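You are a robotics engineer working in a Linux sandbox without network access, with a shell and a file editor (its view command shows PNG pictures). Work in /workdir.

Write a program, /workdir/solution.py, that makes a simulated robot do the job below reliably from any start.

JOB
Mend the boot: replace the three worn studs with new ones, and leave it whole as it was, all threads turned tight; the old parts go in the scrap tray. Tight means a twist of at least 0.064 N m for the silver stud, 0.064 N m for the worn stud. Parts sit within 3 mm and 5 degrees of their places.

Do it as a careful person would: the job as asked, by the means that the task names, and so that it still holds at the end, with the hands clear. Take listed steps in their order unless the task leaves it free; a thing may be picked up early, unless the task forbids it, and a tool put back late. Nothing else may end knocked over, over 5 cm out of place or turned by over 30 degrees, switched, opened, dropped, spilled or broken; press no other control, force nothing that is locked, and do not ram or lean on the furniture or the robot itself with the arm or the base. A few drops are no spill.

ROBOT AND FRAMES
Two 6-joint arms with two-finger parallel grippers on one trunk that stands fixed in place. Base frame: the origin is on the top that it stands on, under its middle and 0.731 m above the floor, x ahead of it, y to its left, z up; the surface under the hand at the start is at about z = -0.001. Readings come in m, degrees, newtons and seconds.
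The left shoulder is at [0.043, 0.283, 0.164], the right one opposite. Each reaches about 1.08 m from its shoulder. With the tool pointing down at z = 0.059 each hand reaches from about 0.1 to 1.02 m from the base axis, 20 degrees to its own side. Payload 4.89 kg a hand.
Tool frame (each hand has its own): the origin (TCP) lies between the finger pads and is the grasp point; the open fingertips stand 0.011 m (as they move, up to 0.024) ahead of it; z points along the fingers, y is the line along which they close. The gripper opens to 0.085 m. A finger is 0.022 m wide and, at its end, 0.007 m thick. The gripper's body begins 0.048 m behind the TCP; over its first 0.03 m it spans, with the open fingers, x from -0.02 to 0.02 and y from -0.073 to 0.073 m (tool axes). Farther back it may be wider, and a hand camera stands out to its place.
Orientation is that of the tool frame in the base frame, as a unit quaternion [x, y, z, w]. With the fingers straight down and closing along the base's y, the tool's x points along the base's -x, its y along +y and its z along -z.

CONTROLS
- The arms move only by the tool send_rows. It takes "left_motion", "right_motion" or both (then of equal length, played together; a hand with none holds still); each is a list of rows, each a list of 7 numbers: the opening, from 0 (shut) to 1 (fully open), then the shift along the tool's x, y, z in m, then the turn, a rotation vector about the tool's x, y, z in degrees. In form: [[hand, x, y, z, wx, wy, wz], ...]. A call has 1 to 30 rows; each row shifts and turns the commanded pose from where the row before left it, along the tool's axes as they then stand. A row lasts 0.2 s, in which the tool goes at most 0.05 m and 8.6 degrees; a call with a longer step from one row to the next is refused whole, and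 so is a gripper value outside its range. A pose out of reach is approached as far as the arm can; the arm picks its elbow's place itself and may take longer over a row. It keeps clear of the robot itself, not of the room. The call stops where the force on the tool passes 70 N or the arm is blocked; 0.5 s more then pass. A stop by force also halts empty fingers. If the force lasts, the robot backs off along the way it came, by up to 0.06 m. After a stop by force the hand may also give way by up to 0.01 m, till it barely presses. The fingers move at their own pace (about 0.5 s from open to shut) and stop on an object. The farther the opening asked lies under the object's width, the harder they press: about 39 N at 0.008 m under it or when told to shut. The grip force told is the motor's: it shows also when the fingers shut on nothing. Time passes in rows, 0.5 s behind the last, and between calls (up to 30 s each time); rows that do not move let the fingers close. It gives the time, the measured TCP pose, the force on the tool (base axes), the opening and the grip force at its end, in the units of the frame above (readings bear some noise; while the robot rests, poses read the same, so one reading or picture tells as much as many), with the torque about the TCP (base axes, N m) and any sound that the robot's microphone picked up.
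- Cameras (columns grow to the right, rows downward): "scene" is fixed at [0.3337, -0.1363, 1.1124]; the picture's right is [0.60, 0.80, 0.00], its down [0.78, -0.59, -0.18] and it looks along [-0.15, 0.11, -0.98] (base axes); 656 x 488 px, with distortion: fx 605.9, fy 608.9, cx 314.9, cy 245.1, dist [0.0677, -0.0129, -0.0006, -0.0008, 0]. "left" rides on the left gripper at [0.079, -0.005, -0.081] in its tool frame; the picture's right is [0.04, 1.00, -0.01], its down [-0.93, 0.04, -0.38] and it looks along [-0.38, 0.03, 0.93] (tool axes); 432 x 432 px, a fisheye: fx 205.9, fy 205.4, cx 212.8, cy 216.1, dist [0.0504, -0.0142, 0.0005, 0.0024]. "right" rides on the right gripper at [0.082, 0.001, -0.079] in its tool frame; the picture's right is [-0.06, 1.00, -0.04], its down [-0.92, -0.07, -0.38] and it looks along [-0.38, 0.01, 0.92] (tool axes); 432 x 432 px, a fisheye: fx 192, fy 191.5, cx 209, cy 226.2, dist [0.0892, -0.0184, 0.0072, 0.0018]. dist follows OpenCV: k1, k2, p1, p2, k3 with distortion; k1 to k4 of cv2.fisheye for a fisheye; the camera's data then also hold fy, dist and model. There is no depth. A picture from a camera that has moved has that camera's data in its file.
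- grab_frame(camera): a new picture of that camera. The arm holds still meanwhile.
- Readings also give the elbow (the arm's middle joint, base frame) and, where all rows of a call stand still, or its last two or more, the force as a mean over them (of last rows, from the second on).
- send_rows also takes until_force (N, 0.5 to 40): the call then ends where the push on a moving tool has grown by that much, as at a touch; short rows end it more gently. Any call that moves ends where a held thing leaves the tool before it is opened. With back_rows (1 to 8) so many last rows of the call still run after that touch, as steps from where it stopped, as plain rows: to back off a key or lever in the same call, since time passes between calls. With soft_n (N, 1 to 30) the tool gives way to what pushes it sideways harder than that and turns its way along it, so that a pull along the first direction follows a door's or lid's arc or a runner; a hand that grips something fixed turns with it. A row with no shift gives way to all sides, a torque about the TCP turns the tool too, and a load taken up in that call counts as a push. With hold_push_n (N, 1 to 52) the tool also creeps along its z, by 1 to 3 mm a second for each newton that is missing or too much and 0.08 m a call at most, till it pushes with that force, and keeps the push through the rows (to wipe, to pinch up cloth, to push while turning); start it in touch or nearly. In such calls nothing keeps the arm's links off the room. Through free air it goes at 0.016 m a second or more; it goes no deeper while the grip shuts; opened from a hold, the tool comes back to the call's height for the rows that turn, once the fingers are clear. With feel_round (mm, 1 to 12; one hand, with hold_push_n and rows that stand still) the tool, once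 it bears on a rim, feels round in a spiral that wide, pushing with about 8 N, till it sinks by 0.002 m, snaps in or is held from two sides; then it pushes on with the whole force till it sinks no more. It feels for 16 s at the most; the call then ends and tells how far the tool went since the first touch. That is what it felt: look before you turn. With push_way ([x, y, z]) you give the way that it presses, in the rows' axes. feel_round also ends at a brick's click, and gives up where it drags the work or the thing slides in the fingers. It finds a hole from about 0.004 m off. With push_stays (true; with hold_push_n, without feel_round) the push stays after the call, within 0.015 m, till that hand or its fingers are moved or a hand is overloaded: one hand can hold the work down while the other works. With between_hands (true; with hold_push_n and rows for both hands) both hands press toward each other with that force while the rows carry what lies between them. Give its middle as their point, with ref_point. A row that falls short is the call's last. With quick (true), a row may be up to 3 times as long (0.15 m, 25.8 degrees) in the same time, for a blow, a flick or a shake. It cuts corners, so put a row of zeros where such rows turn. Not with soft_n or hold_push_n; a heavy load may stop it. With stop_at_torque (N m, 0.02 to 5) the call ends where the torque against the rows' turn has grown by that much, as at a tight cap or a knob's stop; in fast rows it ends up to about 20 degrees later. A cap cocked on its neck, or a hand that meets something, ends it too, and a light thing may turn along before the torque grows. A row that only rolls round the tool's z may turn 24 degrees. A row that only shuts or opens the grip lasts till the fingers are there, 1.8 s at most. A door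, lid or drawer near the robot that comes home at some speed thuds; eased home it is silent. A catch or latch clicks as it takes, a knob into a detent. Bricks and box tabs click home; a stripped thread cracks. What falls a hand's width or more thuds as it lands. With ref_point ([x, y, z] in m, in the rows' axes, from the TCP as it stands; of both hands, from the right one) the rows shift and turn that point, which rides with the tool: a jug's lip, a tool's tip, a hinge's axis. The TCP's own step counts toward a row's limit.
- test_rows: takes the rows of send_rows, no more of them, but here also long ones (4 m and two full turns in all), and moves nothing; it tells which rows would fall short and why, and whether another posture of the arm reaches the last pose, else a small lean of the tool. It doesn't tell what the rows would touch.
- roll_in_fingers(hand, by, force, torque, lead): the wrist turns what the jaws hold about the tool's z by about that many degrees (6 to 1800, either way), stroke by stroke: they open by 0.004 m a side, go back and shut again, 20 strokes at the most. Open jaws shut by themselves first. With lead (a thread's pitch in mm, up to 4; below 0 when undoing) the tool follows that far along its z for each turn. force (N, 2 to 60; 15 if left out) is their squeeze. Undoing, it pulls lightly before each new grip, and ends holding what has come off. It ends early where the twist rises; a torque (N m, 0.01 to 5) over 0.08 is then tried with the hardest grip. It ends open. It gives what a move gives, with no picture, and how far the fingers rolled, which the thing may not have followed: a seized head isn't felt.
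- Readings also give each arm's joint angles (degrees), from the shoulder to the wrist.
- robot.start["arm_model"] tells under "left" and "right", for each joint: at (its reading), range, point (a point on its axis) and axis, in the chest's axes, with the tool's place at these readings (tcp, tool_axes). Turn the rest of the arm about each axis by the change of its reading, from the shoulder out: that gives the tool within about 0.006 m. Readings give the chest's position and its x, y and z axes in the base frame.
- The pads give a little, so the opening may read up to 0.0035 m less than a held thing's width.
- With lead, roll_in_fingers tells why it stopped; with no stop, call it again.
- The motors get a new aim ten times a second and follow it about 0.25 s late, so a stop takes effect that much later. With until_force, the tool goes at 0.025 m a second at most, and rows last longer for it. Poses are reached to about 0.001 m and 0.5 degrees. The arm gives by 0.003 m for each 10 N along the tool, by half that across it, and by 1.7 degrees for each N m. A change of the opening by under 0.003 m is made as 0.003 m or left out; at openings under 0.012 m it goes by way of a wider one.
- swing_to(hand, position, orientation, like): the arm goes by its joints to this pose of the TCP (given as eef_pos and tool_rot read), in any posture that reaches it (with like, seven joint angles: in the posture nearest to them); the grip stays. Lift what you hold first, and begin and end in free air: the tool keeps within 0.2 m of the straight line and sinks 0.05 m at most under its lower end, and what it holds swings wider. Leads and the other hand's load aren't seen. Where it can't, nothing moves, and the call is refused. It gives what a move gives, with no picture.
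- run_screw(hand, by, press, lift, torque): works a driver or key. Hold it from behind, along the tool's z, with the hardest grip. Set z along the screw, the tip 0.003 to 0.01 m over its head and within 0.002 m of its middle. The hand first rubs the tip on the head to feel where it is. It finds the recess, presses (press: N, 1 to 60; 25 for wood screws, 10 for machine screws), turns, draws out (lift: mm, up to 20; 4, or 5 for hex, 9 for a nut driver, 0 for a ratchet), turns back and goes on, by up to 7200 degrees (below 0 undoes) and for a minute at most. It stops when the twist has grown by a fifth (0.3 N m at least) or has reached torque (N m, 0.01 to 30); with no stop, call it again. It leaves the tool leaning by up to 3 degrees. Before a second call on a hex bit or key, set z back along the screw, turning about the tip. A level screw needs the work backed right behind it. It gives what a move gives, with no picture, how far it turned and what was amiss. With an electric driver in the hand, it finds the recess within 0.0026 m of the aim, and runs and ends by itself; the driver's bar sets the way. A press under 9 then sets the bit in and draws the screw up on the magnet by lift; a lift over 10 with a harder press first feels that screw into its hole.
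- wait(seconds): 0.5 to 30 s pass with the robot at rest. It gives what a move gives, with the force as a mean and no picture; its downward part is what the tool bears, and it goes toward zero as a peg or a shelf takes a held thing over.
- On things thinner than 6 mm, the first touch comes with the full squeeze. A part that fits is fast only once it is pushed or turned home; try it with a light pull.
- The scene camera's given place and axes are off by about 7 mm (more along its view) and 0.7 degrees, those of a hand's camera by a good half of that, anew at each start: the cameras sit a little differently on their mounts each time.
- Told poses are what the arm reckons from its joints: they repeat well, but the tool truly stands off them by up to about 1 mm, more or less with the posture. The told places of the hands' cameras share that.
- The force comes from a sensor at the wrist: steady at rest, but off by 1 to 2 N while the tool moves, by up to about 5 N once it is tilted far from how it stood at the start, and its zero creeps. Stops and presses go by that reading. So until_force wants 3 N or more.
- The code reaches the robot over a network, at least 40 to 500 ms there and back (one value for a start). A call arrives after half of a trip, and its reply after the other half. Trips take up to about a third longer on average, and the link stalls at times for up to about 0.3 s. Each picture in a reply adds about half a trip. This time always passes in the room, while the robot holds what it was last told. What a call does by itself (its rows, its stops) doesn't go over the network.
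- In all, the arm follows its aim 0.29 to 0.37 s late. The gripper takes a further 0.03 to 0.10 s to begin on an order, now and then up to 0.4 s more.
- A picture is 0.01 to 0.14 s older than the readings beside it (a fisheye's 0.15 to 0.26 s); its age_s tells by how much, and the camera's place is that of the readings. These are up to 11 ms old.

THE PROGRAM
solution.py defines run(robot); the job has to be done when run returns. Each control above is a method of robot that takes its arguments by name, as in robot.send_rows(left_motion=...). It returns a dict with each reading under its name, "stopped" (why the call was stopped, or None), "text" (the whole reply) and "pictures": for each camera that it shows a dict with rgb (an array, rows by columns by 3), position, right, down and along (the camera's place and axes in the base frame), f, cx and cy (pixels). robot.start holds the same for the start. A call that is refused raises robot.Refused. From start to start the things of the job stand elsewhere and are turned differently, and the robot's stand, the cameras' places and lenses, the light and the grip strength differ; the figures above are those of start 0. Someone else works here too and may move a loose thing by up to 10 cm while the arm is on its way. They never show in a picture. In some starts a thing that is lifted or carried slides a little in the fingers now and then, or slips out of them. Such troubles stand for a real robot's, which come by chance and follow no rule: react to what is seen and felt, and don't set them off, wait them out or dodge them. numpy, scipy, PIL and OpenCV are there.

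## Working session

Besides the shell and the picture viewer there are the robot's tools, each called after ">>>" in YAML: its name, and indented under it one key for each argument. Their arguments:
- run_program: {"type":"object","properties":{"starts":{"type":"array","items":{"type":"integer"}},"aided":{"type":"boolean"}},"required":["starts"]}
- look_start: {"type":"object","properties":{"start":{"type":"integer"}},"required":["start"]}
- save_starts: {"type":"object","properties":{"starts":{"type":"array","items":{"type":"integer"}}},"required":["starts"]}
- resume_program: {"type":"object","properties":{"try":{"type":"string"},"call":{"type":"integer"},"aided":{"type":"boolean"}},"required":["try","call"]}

Start 0 reads:
clock: 0.0
left_eef_pos: [0.5831, 0.2189, 0.3446]
left_tool_rot: [0.0, 1.0, 0.0, 0.0]
left_ft_force: [0.1, 0.1, 0.0]
left_wrist_torque: [-0.02, 0.01, 0.0]
left_gripper_width: 0.0852
left_finger_force: 0.1
left_joint angles: [7.2, 7.0, 0.0, 82.9, 89.9, 90.0, 7.2]
left_elbow: [0.1111, 0.407, 0.586]
right_eef_pos: [0.5222, -0.3079, 0.4214]
right_tool_rot: [0.0, 1.0, 0.0, -0.001]
right_ft_force: [0.1, 0.0, 0.1]
right_wrist_torque: [0.0, 0.01, 0.0]
right_gripper_width: 0.0852
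right_finger_force: 0.1
right_joint angles: [-2.7, -3.8, 0.0, 82.7, 78.9, 90.0, -2.8]
right_elbow: [0.0321, -0.4119, 0.5878]
chest position: [-0.0001, 0.0001, 0.164]
chest axes: [[1.0, 0.0, 0.0], [0.0, 1.0, 0.0], [0.0, 0.0, 1.0]]
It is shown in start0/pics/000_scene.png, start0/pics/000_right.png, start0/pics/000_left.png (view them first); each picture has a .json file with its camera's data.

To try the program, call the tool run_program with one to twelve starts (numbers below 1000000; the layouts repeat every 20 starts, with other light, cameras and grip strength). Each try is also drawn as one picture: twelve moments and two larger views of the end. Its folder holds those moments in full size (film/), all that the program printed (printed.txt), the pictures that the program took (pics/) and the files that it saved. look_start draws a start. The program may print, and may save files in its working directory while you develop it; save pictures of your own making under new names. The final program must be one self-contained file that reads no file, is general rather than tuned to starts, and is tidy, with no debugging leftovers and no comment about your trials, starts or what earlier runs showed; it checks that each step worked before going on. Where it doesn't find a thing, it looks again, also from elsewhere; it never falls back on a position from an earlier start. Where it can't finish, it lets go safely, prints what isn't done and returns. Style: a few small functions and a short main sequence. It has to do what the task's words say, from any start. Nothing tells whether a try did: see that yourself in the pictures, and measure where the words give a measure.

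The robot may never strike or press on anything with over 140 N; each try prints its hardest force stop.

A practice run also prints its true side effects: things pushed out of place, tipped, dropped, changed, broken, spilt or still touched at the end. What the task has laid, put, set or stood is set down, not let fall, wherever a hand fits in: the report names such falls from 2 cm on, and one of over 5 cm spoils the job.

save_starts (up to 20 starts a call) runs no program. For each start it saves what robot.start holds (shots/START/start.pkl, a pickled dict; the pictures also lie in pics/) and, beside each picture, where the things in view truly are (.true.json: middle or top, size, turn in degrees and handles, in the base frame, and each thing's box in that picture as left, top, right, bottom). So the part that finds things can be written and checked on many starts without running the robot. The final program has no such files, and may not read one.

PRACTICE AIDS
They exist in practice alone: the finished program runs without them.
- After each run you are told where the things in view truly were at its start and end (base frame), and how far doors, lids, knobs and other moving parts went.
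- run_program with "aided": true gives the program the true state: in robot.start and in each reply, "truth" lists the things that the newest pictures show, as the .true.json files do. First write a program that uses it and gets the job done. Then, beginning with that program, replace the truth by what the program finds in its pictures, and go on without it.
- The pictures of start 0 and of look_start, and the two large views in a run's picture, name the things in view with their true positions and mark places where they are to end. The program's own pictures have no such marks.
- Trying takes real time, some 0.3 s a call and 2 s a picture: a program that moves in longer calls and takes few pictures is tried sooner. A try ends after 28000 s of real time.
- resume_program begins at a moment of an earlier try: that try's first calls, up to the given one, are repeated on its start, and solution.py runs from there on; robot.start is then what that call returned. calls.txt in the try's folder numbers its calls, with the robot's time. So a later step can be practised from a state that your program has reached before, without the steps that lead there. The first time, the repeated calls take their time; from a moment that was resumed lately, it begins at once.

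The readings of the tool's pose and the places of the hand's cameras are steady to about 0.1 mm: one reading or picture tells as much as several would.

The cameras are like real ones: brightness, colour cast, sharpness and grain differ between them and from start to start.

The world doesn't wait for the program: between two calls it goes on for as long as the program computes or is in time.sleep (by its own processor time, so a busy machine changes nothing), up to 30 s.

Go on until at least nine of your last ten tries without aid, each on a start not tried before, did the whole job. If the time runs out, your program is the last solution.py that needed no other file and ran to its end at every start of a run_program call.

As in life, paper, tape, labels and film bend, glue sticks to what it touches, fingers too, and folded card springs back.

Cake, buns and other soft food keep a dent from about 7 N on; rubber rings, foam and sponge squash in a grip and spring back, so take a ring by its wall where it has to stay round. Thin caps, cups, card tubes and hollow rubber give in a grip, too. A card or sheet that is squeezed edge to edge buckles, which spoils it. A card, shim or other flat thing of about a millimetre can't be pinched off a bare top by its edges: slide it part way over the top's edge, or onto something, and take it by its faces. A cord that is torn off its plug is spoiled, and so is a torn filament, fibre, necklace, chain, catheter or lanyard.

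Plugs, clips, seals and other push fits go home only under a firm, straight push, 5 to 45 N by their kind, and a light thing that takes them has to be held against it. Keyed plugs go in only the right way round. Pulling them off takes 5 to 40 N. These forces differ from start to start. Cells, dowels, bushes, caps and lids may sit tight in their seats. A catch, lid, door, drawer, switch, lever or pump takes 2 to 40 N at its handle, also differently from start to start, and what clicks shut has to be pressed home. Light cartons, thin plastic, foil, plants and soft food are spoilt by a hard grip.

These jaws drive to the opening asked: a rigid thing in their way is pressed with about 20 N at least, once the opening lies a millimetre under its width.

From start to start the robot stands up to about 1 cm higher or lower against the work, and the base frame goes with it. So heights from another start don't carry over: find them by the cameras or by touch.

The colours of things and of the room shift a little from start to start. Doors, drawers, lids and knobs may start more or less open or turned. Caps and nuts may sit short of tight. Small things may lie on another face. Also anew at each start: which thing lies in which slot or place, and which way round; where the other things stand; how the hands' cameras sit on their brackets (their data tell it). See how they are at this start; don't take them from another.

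```bash
cd /workdir; ls -laR . | head -50; for f in start0/pics/*.json; do echo $f; cat $f; echo; done; nproc; python3 -V
```

```text
.:
total 16
drwxr-xr-x  4 agent agent 4096 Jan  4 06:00 .
drwxr-xr-x 22 root  root  4096 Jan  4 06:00 ..
drwxr-xr-x  2 agent agent 4096 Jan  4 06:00 pics
drwxr-xr-x  3 agent agent 4096 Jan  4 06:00 start0

./pics:
total 8
drwxr-xr-x 2 agent agent 4096 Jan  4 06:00 .
drwxr-xr-x 4 agent agent 4096 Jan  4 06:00 ..

./start0:
total 12
drwxr-xr-x 3 agent agent 4096 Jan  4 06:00 .
drwxr-xr-x 4 agent agent 4096 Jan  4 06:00 ..
drwxr-xr-x 2 agent agent 4096 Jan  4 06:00 pics

./start0/pics:
total 872
drwxr-xr-x 2 agent agent   4096 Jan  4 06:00 .
drwxr-xr-x 3 agent agent   4096 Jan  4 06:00 ..
-rw-r--r-- 1 agent agent    273 Jan  1  1970 000_left.json
-rw-r--r-- 1 agent agent 205476 Jan  1  1970 000_left.png
-rw-r--r-- 1 agent agent    271 Jan  1  1970 000_right.json
-rw-r--r-- 1 agent agent 212952 Jan  1  1970 000_right.png
-rw-r--r-- 1 agent agent    275 Jan  1  1970 000_scene.json
-rw-r--r-- 1 agent agent 448939 Jan  1  1970 000_scene.png
start0/pics/000_left.json
{"position": [0.5046, 0.2135, 0.4249], "right": [-0.0446, 0.9989, 0.0122], "down": [0.9263, 0.0368, 0.3752], "along": [0.3743, 0.0281, -0.9269], "f": 205.9, "cx": 212.8, "cy": 216.1, "fy": 205.4, "dist": [0.0504, -0.0142, 0.0005, 0.0024], "model": "fisheye", "age_s": 0.18}
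start0/pics/000_right.json
{"position": [0.4396, -0.3069, 0.5], "right": [0.0614, 0.9973, 0.0402], "down": [0.9235, -0.0721, 0.3768], "along": [0.3786, 0.014, -0.9254], "f": 192.0, "cx": 209.0, "cy": 226.2, "fy": 191.5, "dist": [0.0892, -0.0184, 0.0072, 0.0018], "model": "fisheye", "age_s": 0.224}
start0/pics/000_scene.json
{"position": [0.3337, -0.1363, 1.1124], "right": [0.6039, 0.797, 0.0], "down": [0.7835, -0.5936, -0.1839], "along": [-0.1465, 0.111, -0.983], "f": 605.9, "cx": 314.9, "cy": 245.1, "fy": 608.9, "dist": [0.0677, -0.0129, -0.0006, -0.0008, 0], "model": "radial", "age_s": 0.023}
2
Python 3.13.15
```

View /workdir/start0/pics/000_scene.png

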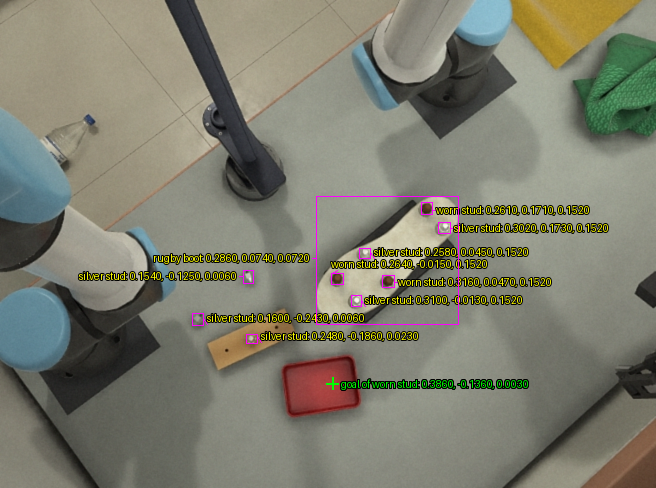

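View /workdir/start0/pics/000_right.png

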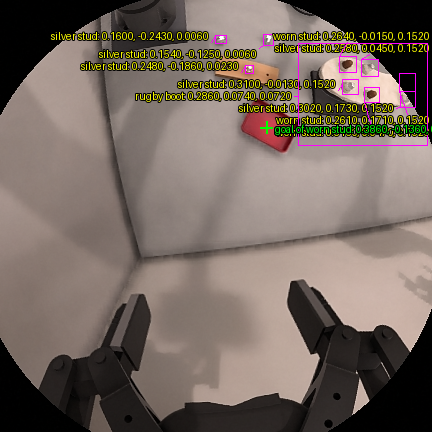

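View /workdir/start0/pics/000_left.png

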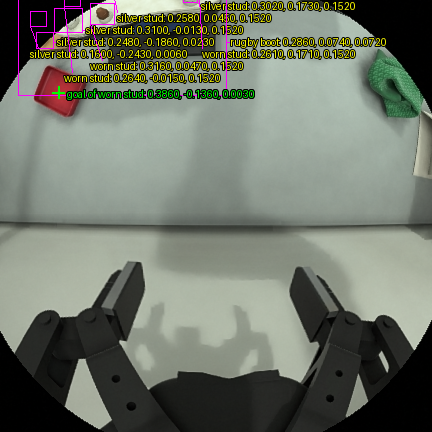

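>>> save_starts:
  starts: [0,1,2,3,4,5,6,7,8,9,10,11,12,13,14,15,16,17,18,19]

```text
shots/0: start.pkl, pics/000_scene.true.json, pics/000_right.true.json, pics/000_left.true.json
shots/1: start.pkl, pics/000_scene.true.json, pics/000_right.true.json, pics/000_left.true.json
shots/2: start.pkl, pics/000_scene.true.json, pics/000_right.true.json, pics/000_left.true.json
shots/3: start.pkl, pics/000_scene.true.json, pics/000_right.true.json, pics/000_left.true.json
shots/4: start.pkl, pics/000_scene.true.json, pics/000_right.true.json, pics/000_left.true.json
shots/5: start.pkl, pics/000_scene.true.json, pics/000_right.true.json, pics/000_left.true.json
shots/6: start.pkl, pics/000_scene.true.json, pics/000_right.true.json, pics/000_left.true.json
shots/7: start.pkl, pics/000_scene.true.json, pics/000_right.true.json, pics/000_left.true.json
shots/8: start.pkl, pics/000_scene.true.json, pics/000_right.true.json, pics/000_left.true.json
shots/9: start.pkl, pics/000_scene.true.json, pics/000_right.true.json, pics/000_left.true.json
shots/10: start.pkl, pics/000_scene.true.json, pics/000_right.true.json, pics/000_left.true.json
shots/11: start.pkl, pics/000_scene.true.json, pics/000_right.true.json, pics/000_left.true.json
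shots/12: start.pkl, pics/000_scene.true.json, pics/000_right.true.json, pics/000_left.true.json
shots/13: start.pkl, pics/000_scene.true.json, pics/000_right.true.json, pics/000_left.true.json
shots/14: start.pkl, pics/000_scene.true.json, pics/000_right.true.json, pics/000_left.true.json
shots/15: start.pkl, pics/000_scene.true.json, pics/000_right.true.json, pics/000_left.true.json
shots/16: start.pkl, pics/000_scene.true.json, pics/000_right.true.json, pics/000_left.true.json
shots/17: start.pkl, pics/000_scene.true.json, pics/000_right.true.json, pics/000_left.true.json
shots/18: start.pkl, pics/000_scene.true.json, pics/000_right.true.json, pics/000_left.true.json
shots/19: start.pkl, pics/000_scene.true.json, pics/000_right.true.json, pics/000_left.true.json
```

```bash
cd /workdir; ls -R shots/0; cat shots/0/pics/000_scene.true.json; python3 -c "
import pickle
s=pickle.load(open('shots/0/start.pkl','rb'))
for k,v in s.items():
    if k=='pictures':
        for c,p in v.items(): print(c,{a:(b.shape if a=='rgb' else b) for a,b in p.items()})
    else: print(k,v)
"
```

```text
shots/0:
pics
start.pkl

shots/0/pics:
000_left.json
000_left.png
000_left.true.json
000_right.json
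000_right.png
000_right.true.json
000_scene.json
000_scene.png
000_scene.true.json
{"time_s": 0.0, "things": [{"name": "silver stud", "centre": [0.16, -0.243, 0.006], "size": [0.015, 0.018, 0.024], "yaw": -74.0, "tilt": 90, "foot_top_z": [-0.001, 0.014], "box": [192, 313, 203, 325]}, {"name": "silver stud", "centre": [0.302, 0.173, 0.152], "size": [0.015, 0.018, 0.024], "yaw": -87.0, "tilt": 0, "foot_top_z": [0.14, 0.164], "box": [438, 222, 450, 233]}, {"name": "silver stud", "centre": [0.258, 0.045, 0.152], "size": [0.015, 0.018, 0.024], "yaw": -87.0, "tilt": 0, "foot_top_z": [0.14, 0.164], "box": [359, 248, 370, 258]}, {"name": "silver stud", "centre": [0.248, -0.186, 0.023], "size": [0.015, 0.018, 0.024], "yaw": -38.0, "tilt": 0, "foot_top_z": [0.011, 0.035], "box": [246, 334, 257, 343]}, {"name": "silver stud", "centre": [0.154, -0.125, 0.006], "size": [0.015, 0.018, 0.024], "yaw": -16.0, "tilt": 90, "foot_top_z": [-0.001, 0.014], "box": [243, 270, 253, 283]}, {"name": "silver stud", "centre": [0.31, -0.013, 0.152], "size": [0.015, 0.018, 0.024], "yaw": -87.0, "tilt": 0, "foot_top_z": [0.14, 0.164], "box": [351, 295, 361, 306]}, {"name": "worn stud", "centre": [0.261, 0.171, 0.152], "size": [0.015, 0.018, 0.024], "yaw": -87.0, "tilt": 0, "foot_top_z": [0.14, 0.164], "box": [421, 202, 432, 214]}, {"name": "worn stud", "centre": [0.316, 0.047, 0.152], "size": [0.015, 0.018, 0.024], "yaw": -87.0, "tilt": 0, "foot_top_z": [0.14, 0.164], "box": [382, 275, 394, 287]}, {"name": "worn stud", "centre": [0.264, -0.015, 0.152], "size": [0.015, 0.018, 0.024], "yaw": -87.0, "tilt": 0, "foot_top_z": [0.14, 0.164], "box": [331, 273, 343, 284]}, {"name": "scrap tray", "top": [0.386, -0.136, 0.003], "size": [0.124, 0.084], "yaw": -119.0}, {"name": "rugby boot", "centre": [0.286, 0.074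, 0.072], "size": [0.284, 0.12, 0.147], "yaw": -87.0, "tilt": 0, "foot_top_z": [-0.001, 0.146], "box": [316, 196, 458, 324]}]}stopped None
text clock: 0.0
left_eef_pos: [0.5831, 0.2189, 0.3446]
left_tool_rot: [0.0, 1.0, 0.0, 0.0]
left_ft_force: [0.1, 0.1, 0.0]
left_wrist_torque: [-0.02, 0.01, 0.0]
left_gripper_width: 0.0852
left_finger_force: 0.1
left_joint angles: [7.2, 7.0, 0.0, 82.9, 89.9, 90.0, 7.2]
left_elbow: [0.1111, 0.407, 0.586]
right_eef_pos: [0.5222, -0.3079, 0.4214]
right_tool_rot: [0.0, 1.0, 0.0, -0.001]
right_ft_force: [0.1, 0.0, 0.1]
right_wrist_torque: [0.0, 0.01, 0.0]
right_gripper_width: 0.0852
right_finger_force: 0.1
right_joint angles: [-2.7, -3.8, 0.0, 82.7, 78.9, 90.0, -2.8]
right_elbow: [0.0321, -0.4119, 0.5878]
chest position: [-0.0001, 0.0001, 0.164]
chest axes: [[1.0, 0.0, 0.0], [0.0, 1.0, 0.0], [0.0, 0.0, 1.0]]
clock 0.0
left_eef_pos [0.5831, 0.2189, 0.3446]
left_tool_rot [0.0, 1.0, 0.0, 0.0]
left_ft_force [0.1, 0.1, 0.0]
left_wrist_torque [-0.02, 0.01, 0.0]
left_gripper_width 0.0852
left_finger_force 0.1
left_joint angles [7.2, 7.0, 0.0, 82.9, 89.9, 90.0, 7.2]
left_elbow [0.1111, 0.407, 0.586]
right_eef_pos [0.5222, -0.3079, 0.4214]
right_tool_rot [0.0, 1.0, 0.0, -0.001]
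right_ft_force [0.1, 0.0, 0.1]
right_wrist_torque [0.0, 0.01, 0.0]
right_gripper_width 0.0852
right_finger_force 0.1
right_joint angles [-2.7, -3.8, 0.0, 82.7, 78.9, 90.0, -2.8]
right_elbow [0.0321, -0.4119, 0.5878]
chest position [-0.0001, 0.0001, 0.164]
chest axes [[1.0, 0.0, 0.0], [0.0, 1.0, 0.0], [0.0, 0.0, 1.0]]
scene {'position': array([ 0.3337, -0.1363,  1.1124]), 'right': array([0.6039, 0.797 , 0.    ]), 'down': array([ 0.7835, -0.5936, -0.1839]), 'along': array([-0.1465,  0.111 , -0.983 ]), 'f': 605.9, 'cx': 314.9, 'cy': 245.1, 'fy': 608.9, 'dist': array([ 0.0677, -0.0129, -0.0006, -0.0008,  0.    ]), 'model': 'radial', 'age_s': 0.023, 'rgb': (488, 656, 3)}
right {'position': array([ 0.4396, -0.3069,  0.5   ]), 'right': array([0.0614, 0.9973, 0.0402]), 'down': array([ 0.9235, -0.0721,  0.3768]), 'along': array([ 0.3786,  0.014 , -0.9254]), 'f': 192.0, 'cx': 209.0, 'cy': 226.2, 'fy': 191.5, 'dist': array([ 0.0892, -0.0184,  0.0072,  0.0018]), 'model': 'fisheye', 'age_s': 0.224, 'rgb': (432, 432, 3)}
left {'position': array([0.5046, 0.2135, 0.4249]), 'right': array([-0.0446,  0.9989,  0.0122]), 'down': array([0.9263, 0.0368, 0.3752]), 'along': array([ 0.3743,  0.0281, -0.9269]), 'f': 205.9, 'cx': 212.8, 'cy': 216.1, 'fy': 205.4, 'dist': array([ 0.0504, -0.0142,  0.0005,  0.0024]), 'model': 'fisheye', 'age_s': 0.18, 'rgb': (432, 432, 3)}
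arm_model {'left': {'at': [7.18, 7.02, 0.01, 82.88, 89.95, 89.98, 7.21], 'range': [[-170.0, 170.0], [-95.0, 112.0], [0.0, 0.0], [2.0, 164.0], [-66.0, 273.0], [-170.0, 170.0], [-175.0, 175.0]], 'point': [[0.06, 0.42, 0.0], [0.0427, 0.2831, 0.0], [0.0427, 0.2831, 0.0], [0.1107, 0.4066, 0.4218], [0.4996, 0.3575, 0.4225], [0.4837, 0.2315, 0.4225], [0.583, 0.219, 0.3226]], 'axis': [[0.0, 0.0, -1.0], [0.1251, 0.9922, 0.0], [0.0, 0.0, 0.0], [0.1251, 0.9922, 0.0], [-0.1251, -0.9922, 0.0], [0.9922, -0.1251, 0.0007], [-0.0007, 0.0005, 1.0]], 'slides': [False, False, False, False, False, False, False], 'tcp': [0.5831, 0.2189, 0.1805], 'tool_axes': [[-1.0, -0.0004, -0.0007], [-0.0004, 1.0, -0.0005], [0.0007, -0.0005, -1.0]]}, 'right': {'at': [-2.74, -3.8, 0.0, 82.73, 78.87, 89.96, -2.79], 'range': [[-170.0, 170.0], [-95.0, 112.0], [0.0, 0.0], [2.0, 164.0], [-66.0, 273.0], [-170.0, 170.0], [-175.0, 175.0]], 'point': [[0.06, -0.42, 0.0], [0.0666, -0.2822, 0.0], [0.0666, -0.2822, 0.0], [0.0322, -0.4117, 0.4241], [0.4165, -0.4301, 0.4994], [0.4225, -0.3032, 0.4994], [0.5223, -0.3079, 0.3992]], 'axis': [[0.0, 0.0, 1.0], [0.0478, 0.9989, 0.0], [0.0, 0.0, 0.0], [0.0478, 0.9989, 0.0], [-0.0478, -0.9989, 0.0], [-0.9989, 0.0478, 0.0012], [-0.0011, 0.0008, -1.0]], 'slides': [False, False, False, False, False, False, False], 'tcp': [0.5222, -0.3078, 0.2572], 'tool_axes': [[-1.0, -0.0008, 0.0011], [-0.0008, 1.0, 0.0008], [-0.0011, 0.0008, -1.0]]}}
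```

```bash
cd /workdir; mkdir -p tmp; python3 -c "
import cv2,numpy as np
for j in range(4):
    ims=[cv2.imread(f'shots/{i}/pics/000_scene.png') for i in range(j*6,min(20,j*6+6))]
    while len(ims)<6: ims.append(np.zeros_like(ims[0]))
    cv2.imwrite(f'tmp/m{j}.png',np.vstack([np.hstack(ims[:3]),np.hstack(ims[3:])]))
"
```

```text
(no output)
```

View /workdir/tmp/m0.png

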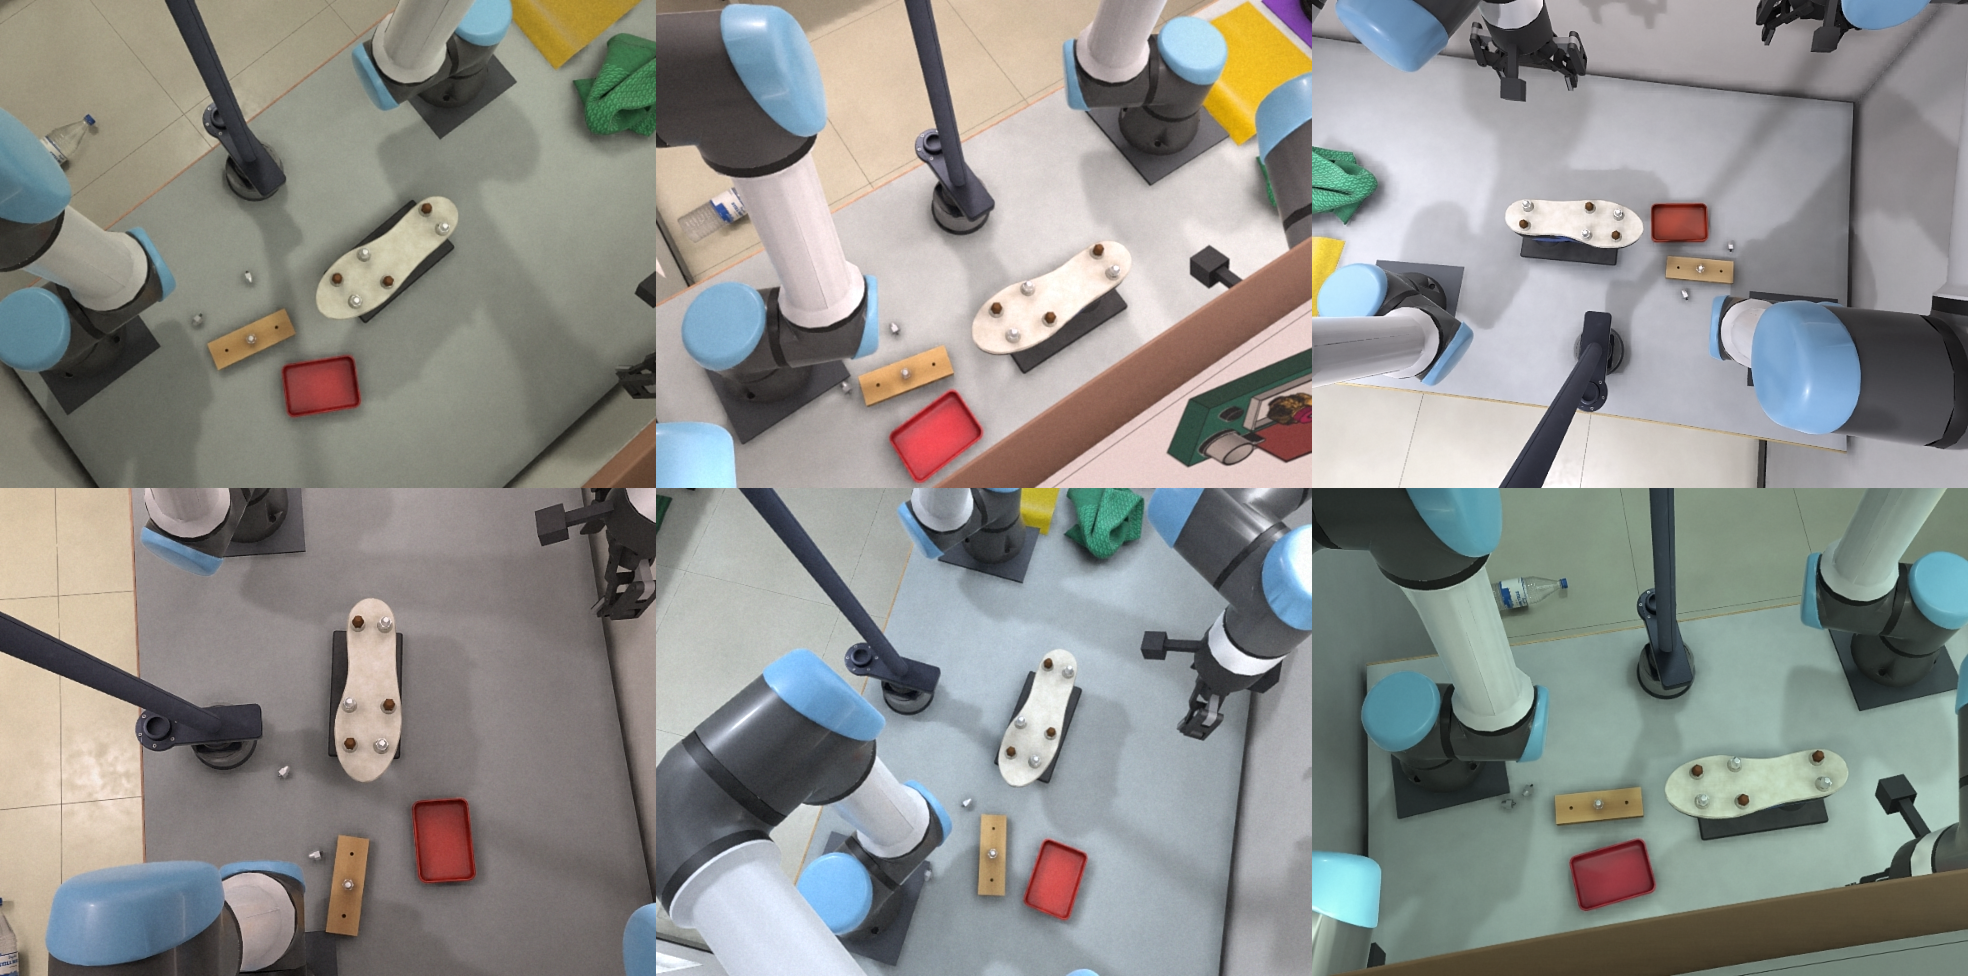

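View /workdir/tmp/m1.png

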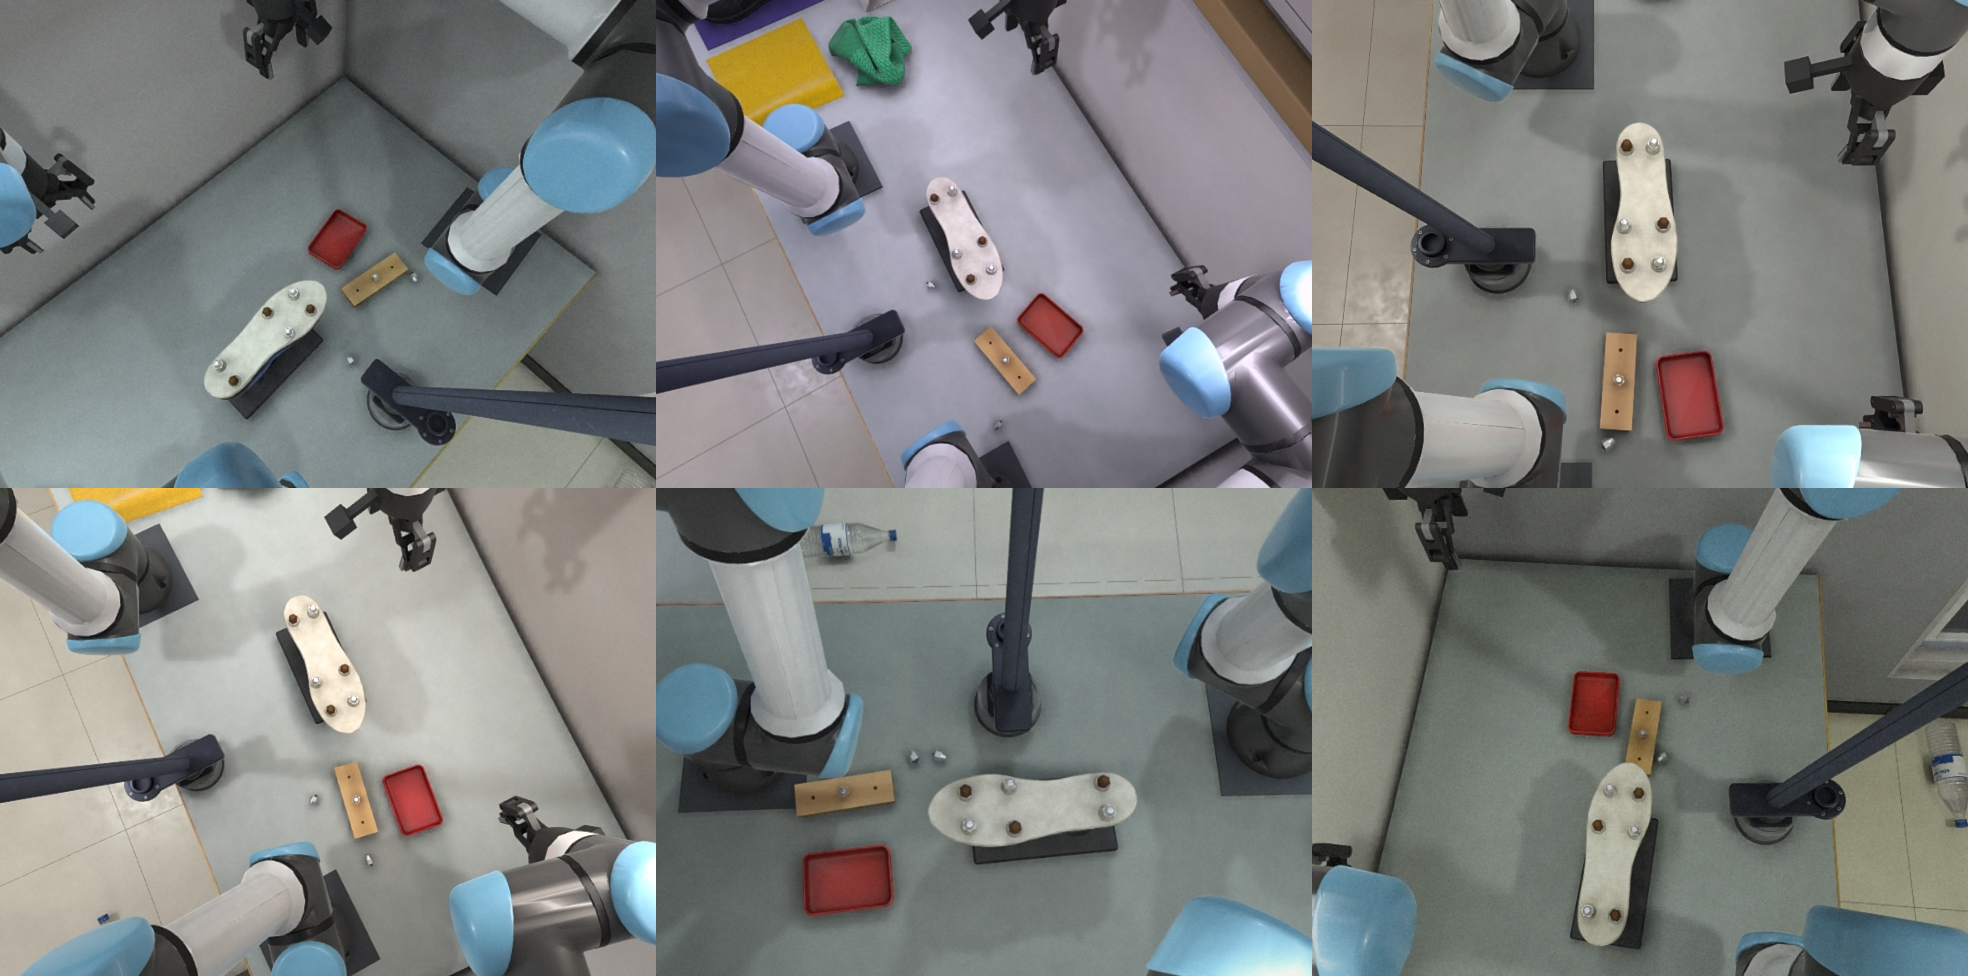

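View /workdir/tmp/m2.png

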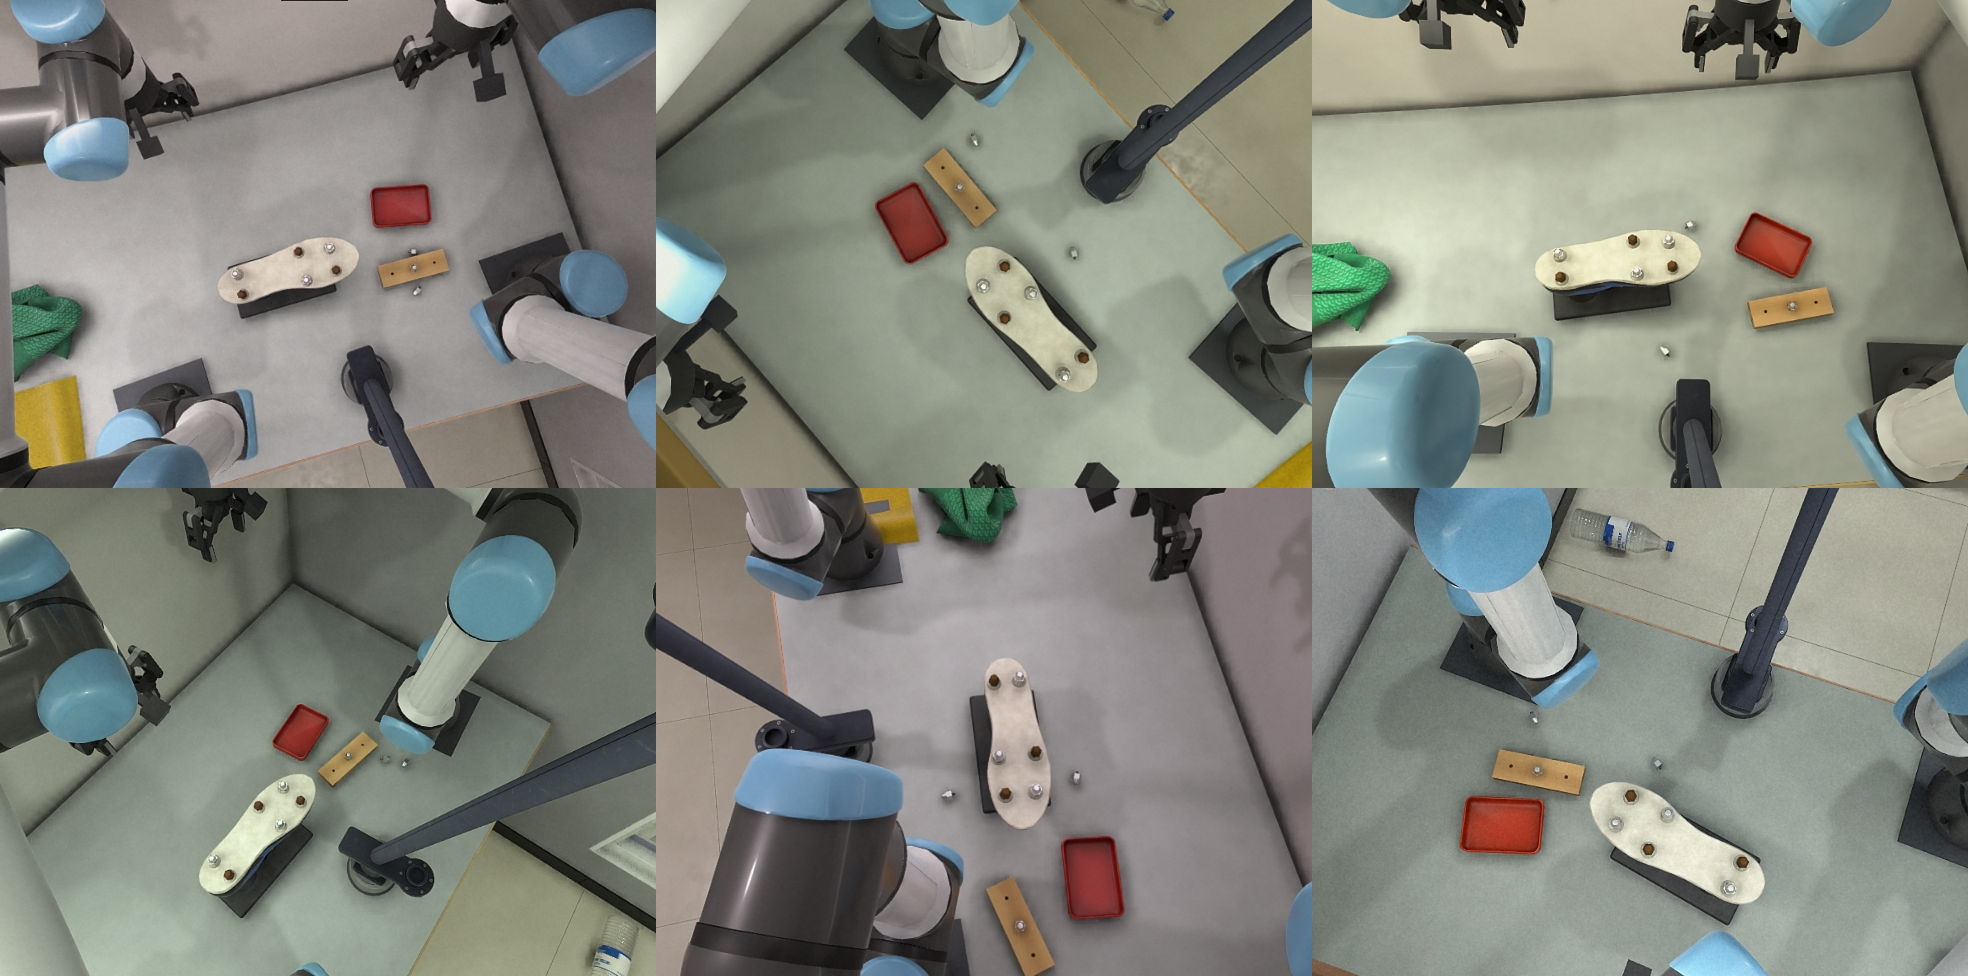

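```bash
cd /workdir; python3 -c "
import json
for i in range(20):
    t=json.load(open(f'shots/{i}/pics/000_scene.true.json'))['things']
    print('---',i)
    for x in t:
        if x['name']=='silver stud' and x['centre'][2]>0.1: continue
        if x['name']=='worn stud': continue
        print('  ',x['name'],x.get('centre',x.get('top')),x['size'] if 'stud' not in x['name'] else '',x['yaw'],x.get('tilt'),x.get('foot_top_z'))
"
```

```text
--- 0
   silver stud [0.16, -0.243, 0.006]  -74.0 90 [-0.001, 0.014]
   silver stud [0.248, -0.186, 0.023]  -38.0 0 [0.011, 0.035]
   silver stud [0.154, -0.125, 0.006]  -16.0 90 [-0.001, 0.014]
   scrap tray [0.386, -0.136, 0.003] [0.124, 0.084] -119.0 None None
   rugby boot [0.286, 0.074, 0.072] [0.284, 0.12, 0.147] -87.0 0 [-0.001, 0.146]
--- 1
   silver stud [0.133, -0.222, -0.001]  175.0 90 [-0.008, 0.007]
   silver stud [0.213, -0.246, 0.016]  114.0 0 [0.004, 0.028]
   silver stud [0.176, -0.339, -0.001]  -174.0 90 [-0.008, 0.007]
   scrap tray [0.321, -0.255, -0.004] [0.124, 0.084] -88.0 None None
   rugby boot [0.261, 0.003, 0.065] [0.284, 0.12, 0.147] -91.0 0 [-0.008, 0.139]
--- 2
   silver stud [0.137, -0.179, 0.006]  25.0 90 [-0.001, 0.014]
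   silver stud [0.196, -0.208, 0.023]  -155.0 0 [0.011, 0.035]
   silver stud [0.257, -0.276, 0.006]  9.0 90 [-0.001, 0.014]
   scrap tray [0.302, -0.155, 0.003] [0.124, 0.084] -85.0 None None
   rugby boot [0.251, 0.066, 0.072] [0.284, 0.12, 0.147] -91.0 0 [-0.001, 0.146]
--- 3
   silver stud [0.095, -0.067, 0.004]  41.0 90 [-0.004, 0.011]
   silver stud [0.186, -0.256, 0.02]  23.0 0 [0.008, 0.032]
   silver stud [0.139, -0.206, 0.004]  -168.0 90 [-0.004, 0.011]
   scrap tray [0.345, -0.199, 0.0] [0.124, 0.084] -91.0 None None
   rugby boot [0.24, 0.031, 0.07] [0.284, 0.12, 0.147] -97.0 0 [-0.004, 0.143]
--- 4
   silver stud [0.165, -0.347, 0.002]  -100.0 90 [-0.006, 0.009]
   silver stud [0.271, -0.275, 0.018]  -6.0 0 [0.006, 0.03]
   silver stud [0.192, -0.195, 0.002]  56.0 90 [-0.006, 0.009]
   scrap tray [0.398, -0.283, -0.002] [0.124, 0.084] -93.0 None None
   rugby boot [0.285, -0.02, 0.067] [0.284, 0.12, 0.147] -94.0 0 [-0.006, 0.141]
--- 5
   silver stud [0.18, -0.328, 0.002]  -105.0 90 [-0.006, 0.01]
   silver stud [0.223, -0.176, 0.018]  60.0 0 [0.006, 0.03]
   silver stud [0.164, -0.291, 0.002]  -49.0 90 [-0.006, 0.01]
   scrap tray [0.34, -0.178, -0.002] [0.124, 0.084] -89.0 None None
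   rugby boot [0.269, 0.072, 0.068] [0.284, 0.12, 0.147] -95.0 0 [-0.006, 0.141]
   scrap tray [0.34, -0.178, 0.005] [0.13, 0.09, 0.022] -89.0 0 [-0.006, 0.016]
--- 6
   silver stud [0.119, -0.007, 0.006]  -16.0 90 [-0.002, 0.013]
   silver stud [0.187, -0.181, 0.022]  -10.0 0 [0.01, 0.034]
   silver stud [0.123, -0.243, 0.006]  151.0 90 [-0.002, 0.013]
   scrap tray [0.314, -0.206, 0.002] [0.124, 0.084] -84.0 None None
   rugby boot [0.255, 0.074, 0.072] [0.284, 0.12, 0.147] -95.0 0 [-0.002, 0.145]
   scrap tray [0.314, -0.206, 0.009] [0.13, 0.09, 0.022] -84.0 0 [-0.002, 0.02]
--- 7
   silver stud [0.157, 0.053, 0.0]  -57.0 90 [-0.007, 0.008]
   silver stud [0.229, -0.172, 0.017]  -28.0 0 [0.005, 0.029]
   silver stud [0.154, -0.283, 0.0]  -160.0 90 [-0.007, 0.008]
   scrap tray [0.354, -0.152, -0.003] [0.124, 0.084] -69.0 None None
   scrap tray [0.354, -0.152, 0.004] [0.13, 0.09, 0.022] -69.0 0 [-0.007, 0.015]
   rugby boot [0.267, 0.091, 0.066] [0.284, 0.12, 0.147] -91.0 0 [-0.007, 0.14]
   stud block [0.229, -0.172, 0.002]  -77.0 0 [-0.007, 0.011]
--- 8
   silver stud [0.127, -0.061, 0.005]  106.0 90 [-0.002, 0.013]
   silver stud [0.202, -0.2, 0.022]  -109.0 0 [0.01, 0.034]
   silver stud [0.184, -0.296, 0.005]  34.0 90 [-0.002, 0.013]
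   scrap tray [0.313, -0.222, 0.002] [0.124, 0.084] -83.0 None None
   rugby boot [0.239, 0.046, 0.071] [0.284, 0.12, 0.147] -88.0 0 [-0.002, 0.145]
   scrap tray [0.313, -0.222, 0.009] [0.13, 0.09, 0.022] -83.0 0 [-0.002, 0.02]
--- 9
   silver stud [0.229, -0.339, 0.007]  83.0 90 [-0.001, 0.015]
   silver stud [0.261, -0.217, 0.023]  -85.0 0 [0.011, 0.035]
   silver stud [0.183, -0.177, 0.007]  -147.0 90 [-0.001, 0.015]
   scrap tray [0.364, -0.271, 0.003] [0.124, 0.084] -98.0 None None
   scrap tray [0.364, -0.271, 0.01] [0.13, 0.09, 0.022] -98.0 0 [-0.001, 0.021]
   rugby boot [0.324, 0.042, 0.073] [0.284, 0.12, 0.147] -93.0 0 [-0.001, 0.146]
   stud block [0.261, -0.217, 0.008]  -101.0 0 [-0.001, 0.017]
--- 10
   silver stud [0.085, -0.153, 0.005]  -149.0 90 [-0.003, 0.013]
   silver stud [0.141, -0.26, 0.021]  48.0 0 [0.009, 0.033]
   silver stud [0.084, -0.113, 0.005]  71.0 90 [-0.003, 0.013]
   scrap tray [0.272, -0.252, 0.001] [0.124, 0.084] -85.0 None None
   scrap tray [0.272, -0.252, 0.008] [0.13, 0.09, 0.022] -85.0 0 [-0.003, 0.019]
--- 11
   silver stud [0.181, -0.111, 0.001]  33.0 90 [-0.007, 0.009]
   silver stud [0.217, -0.151, 0.017]  -38.0 0 [0.005, 0.029]
   silver stud [0.136, -0.231, 0.001]  -40.0 90 [-0.007, 0.009]
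   scrap tray [0.312, -0.221, -0.003] [0.124, 0.084] -94.0 None None
   scrap tray [0.312, -0.221, 0.004] [0.13, 0.09, 0.022] -94.0 0 [-0.007, 0.015]
   rugby boot [0.263, 0.082, 0.067] [0.284, 0.12, 0.147] -99.0 0 [-0.007, 0.14]
--- 12
   silver stud [0.141, -0.17, 0.002]  123.0 90 [-0.006, 0.01]
   silver stud [0.19, -0.178, 0.018]  87.0 0 [0.006, 0.03]
   silver stud [0.225, -0.193, 0.002]  -109.0 90 [-0.006, 0.01]
   scrap tray [0.331, -0.2, -0.002] [0.124, 0.084] -105.0 None None
   rugby boot [0.262, 0.079, 0.068] [0.284, 0.12, 0.147] -93.0 0 [-0.006, 0.141]
--- 13
   silver stud [0.157, 0.048, 0.002]  -126.0 90 [-0.006, 0.009]
   silver stud [0.207, -0.185, 0.018]  -161.0 0 [0.006, 0.03]
   silver stud [0.123, -0.226, 0.002]  65.0 90 [-0.006, 0.009]
   scrap tray [0.314, -0.206, -0.002] [0.124, 0.084] -109.0 None None
   rugby boot [0.3, 0.05, 0.068] [0.284, 0.12, 0.147] -96.0 0 [-0.006, 0.141]
--- 14
   silver stud [0.38, 0.001, -0.002]  -61.0 90 [-0.01, 0.005]
   silver stud [0.218, -0.186, 0.014]  173.0 0 [0.002, 0.026]
   silver stud [0.132, 0.046, -0.002]  42.0 90 [-0.01, 0.005]
   scrap tray [0.341, -0.16, -0.006] [0.124, 0.084] -116.0 None None
   scrap tray [0.341, -0.16, 0.001] [0.13, 0.09, 0.022] -116.0 0 [-0.01, 0.012]
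   rugby boot [0.264, 0.129, 0.064] [0.284, 0.12, 0.147] -81.0 0 [-0.01, 0.137]
--- 15
   silver stud [0.043, -0.253, 0.007]  82.0 90 [-0.001, 0.014]
   silver stud [0.164, -0.194, 0.023]  -166.0 0 [0.011, 0.035]
   silver stud [0.088, -0.238, 0.007]  -145.0 90 [-0.001, 0.014]
   scrap tray [0.296, -0.199, 0.003] [0.124, 0.084] -90.0 None None
   rugby boot [0.217, 0.074, 0.073] [0.284, 0.12, 0.147] -101.0 0 [-0.001, 0.146]
--- 16
   silver stud [0.401, -0.128, 0.004]  -113.0 90 [-0.003, 0.012]
   silver stud [0.252, -0.354, 0.021]  27.0 0 [0.009, 0.033]
   silver stud [0.174, -0.117, 0.004]  180.0 90 [-0.003, 0.012]
   scrap tray [0.386, -0.299, 0.001] [0.124, 0.084] -97.0 None None
   rugby boot [0.294, -0.08, 0.07] [0.284, 0.12, 0.147] -94.0 0 [-0.003, 0.144]
--- 17
   silver stud [0.184, -0.322, 0.002]  47.0 90 [-0.005, 0.01]
   silver stud [0.271, -0.273, 0.019]  -134.0 0 [0.007, 0.031]
   silver stud [0.183, -0.091, 0.002]  -121.0 90 [-0.005, 0.01]
   scrap tray [0.374, -0.291, -0.001] [0.124, 0.084] -71.0 None None
   rugby boot [0.312, -0.016, 0.068] [0.284, 0.12, 0.147] -98.0 0 [-0.005, 0.142]
--- 18
   silver stud [0.204, -0.312, 0.0]  155.0 90 [-0.008, 0.007]
   silver stud [0.186, -0.158, 0.016]  -171.0 0 [0.004, 0.028]
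   silver stud [0.133, 0.029, 0.0]  178.0 90 [-0.008, 0.007]
   scrap tray [0.326, -0.139, -0.004] [0.124, 0.084] -103.0 None None
--- 19
   silver stud [0.247, -0.3, 0.004]  -16.0 90 [-0.004, 0.011]
   silver stud [0.268, -0.191, 0.02]  -34.0 0 [0.008, 0.032]
   silver stud [0.144, -0.201, 0.004]  144.0 90 [-0.004, 0.011]
   scrap tray [0.369, -0.156, 0.0] [0.124, 0.084] -64.0 None None
   rugby boot [0.276, 0.074, 0.07] [0.284, 0.12, 0.147] -87.0 0 [-0.004, 0.143]
```

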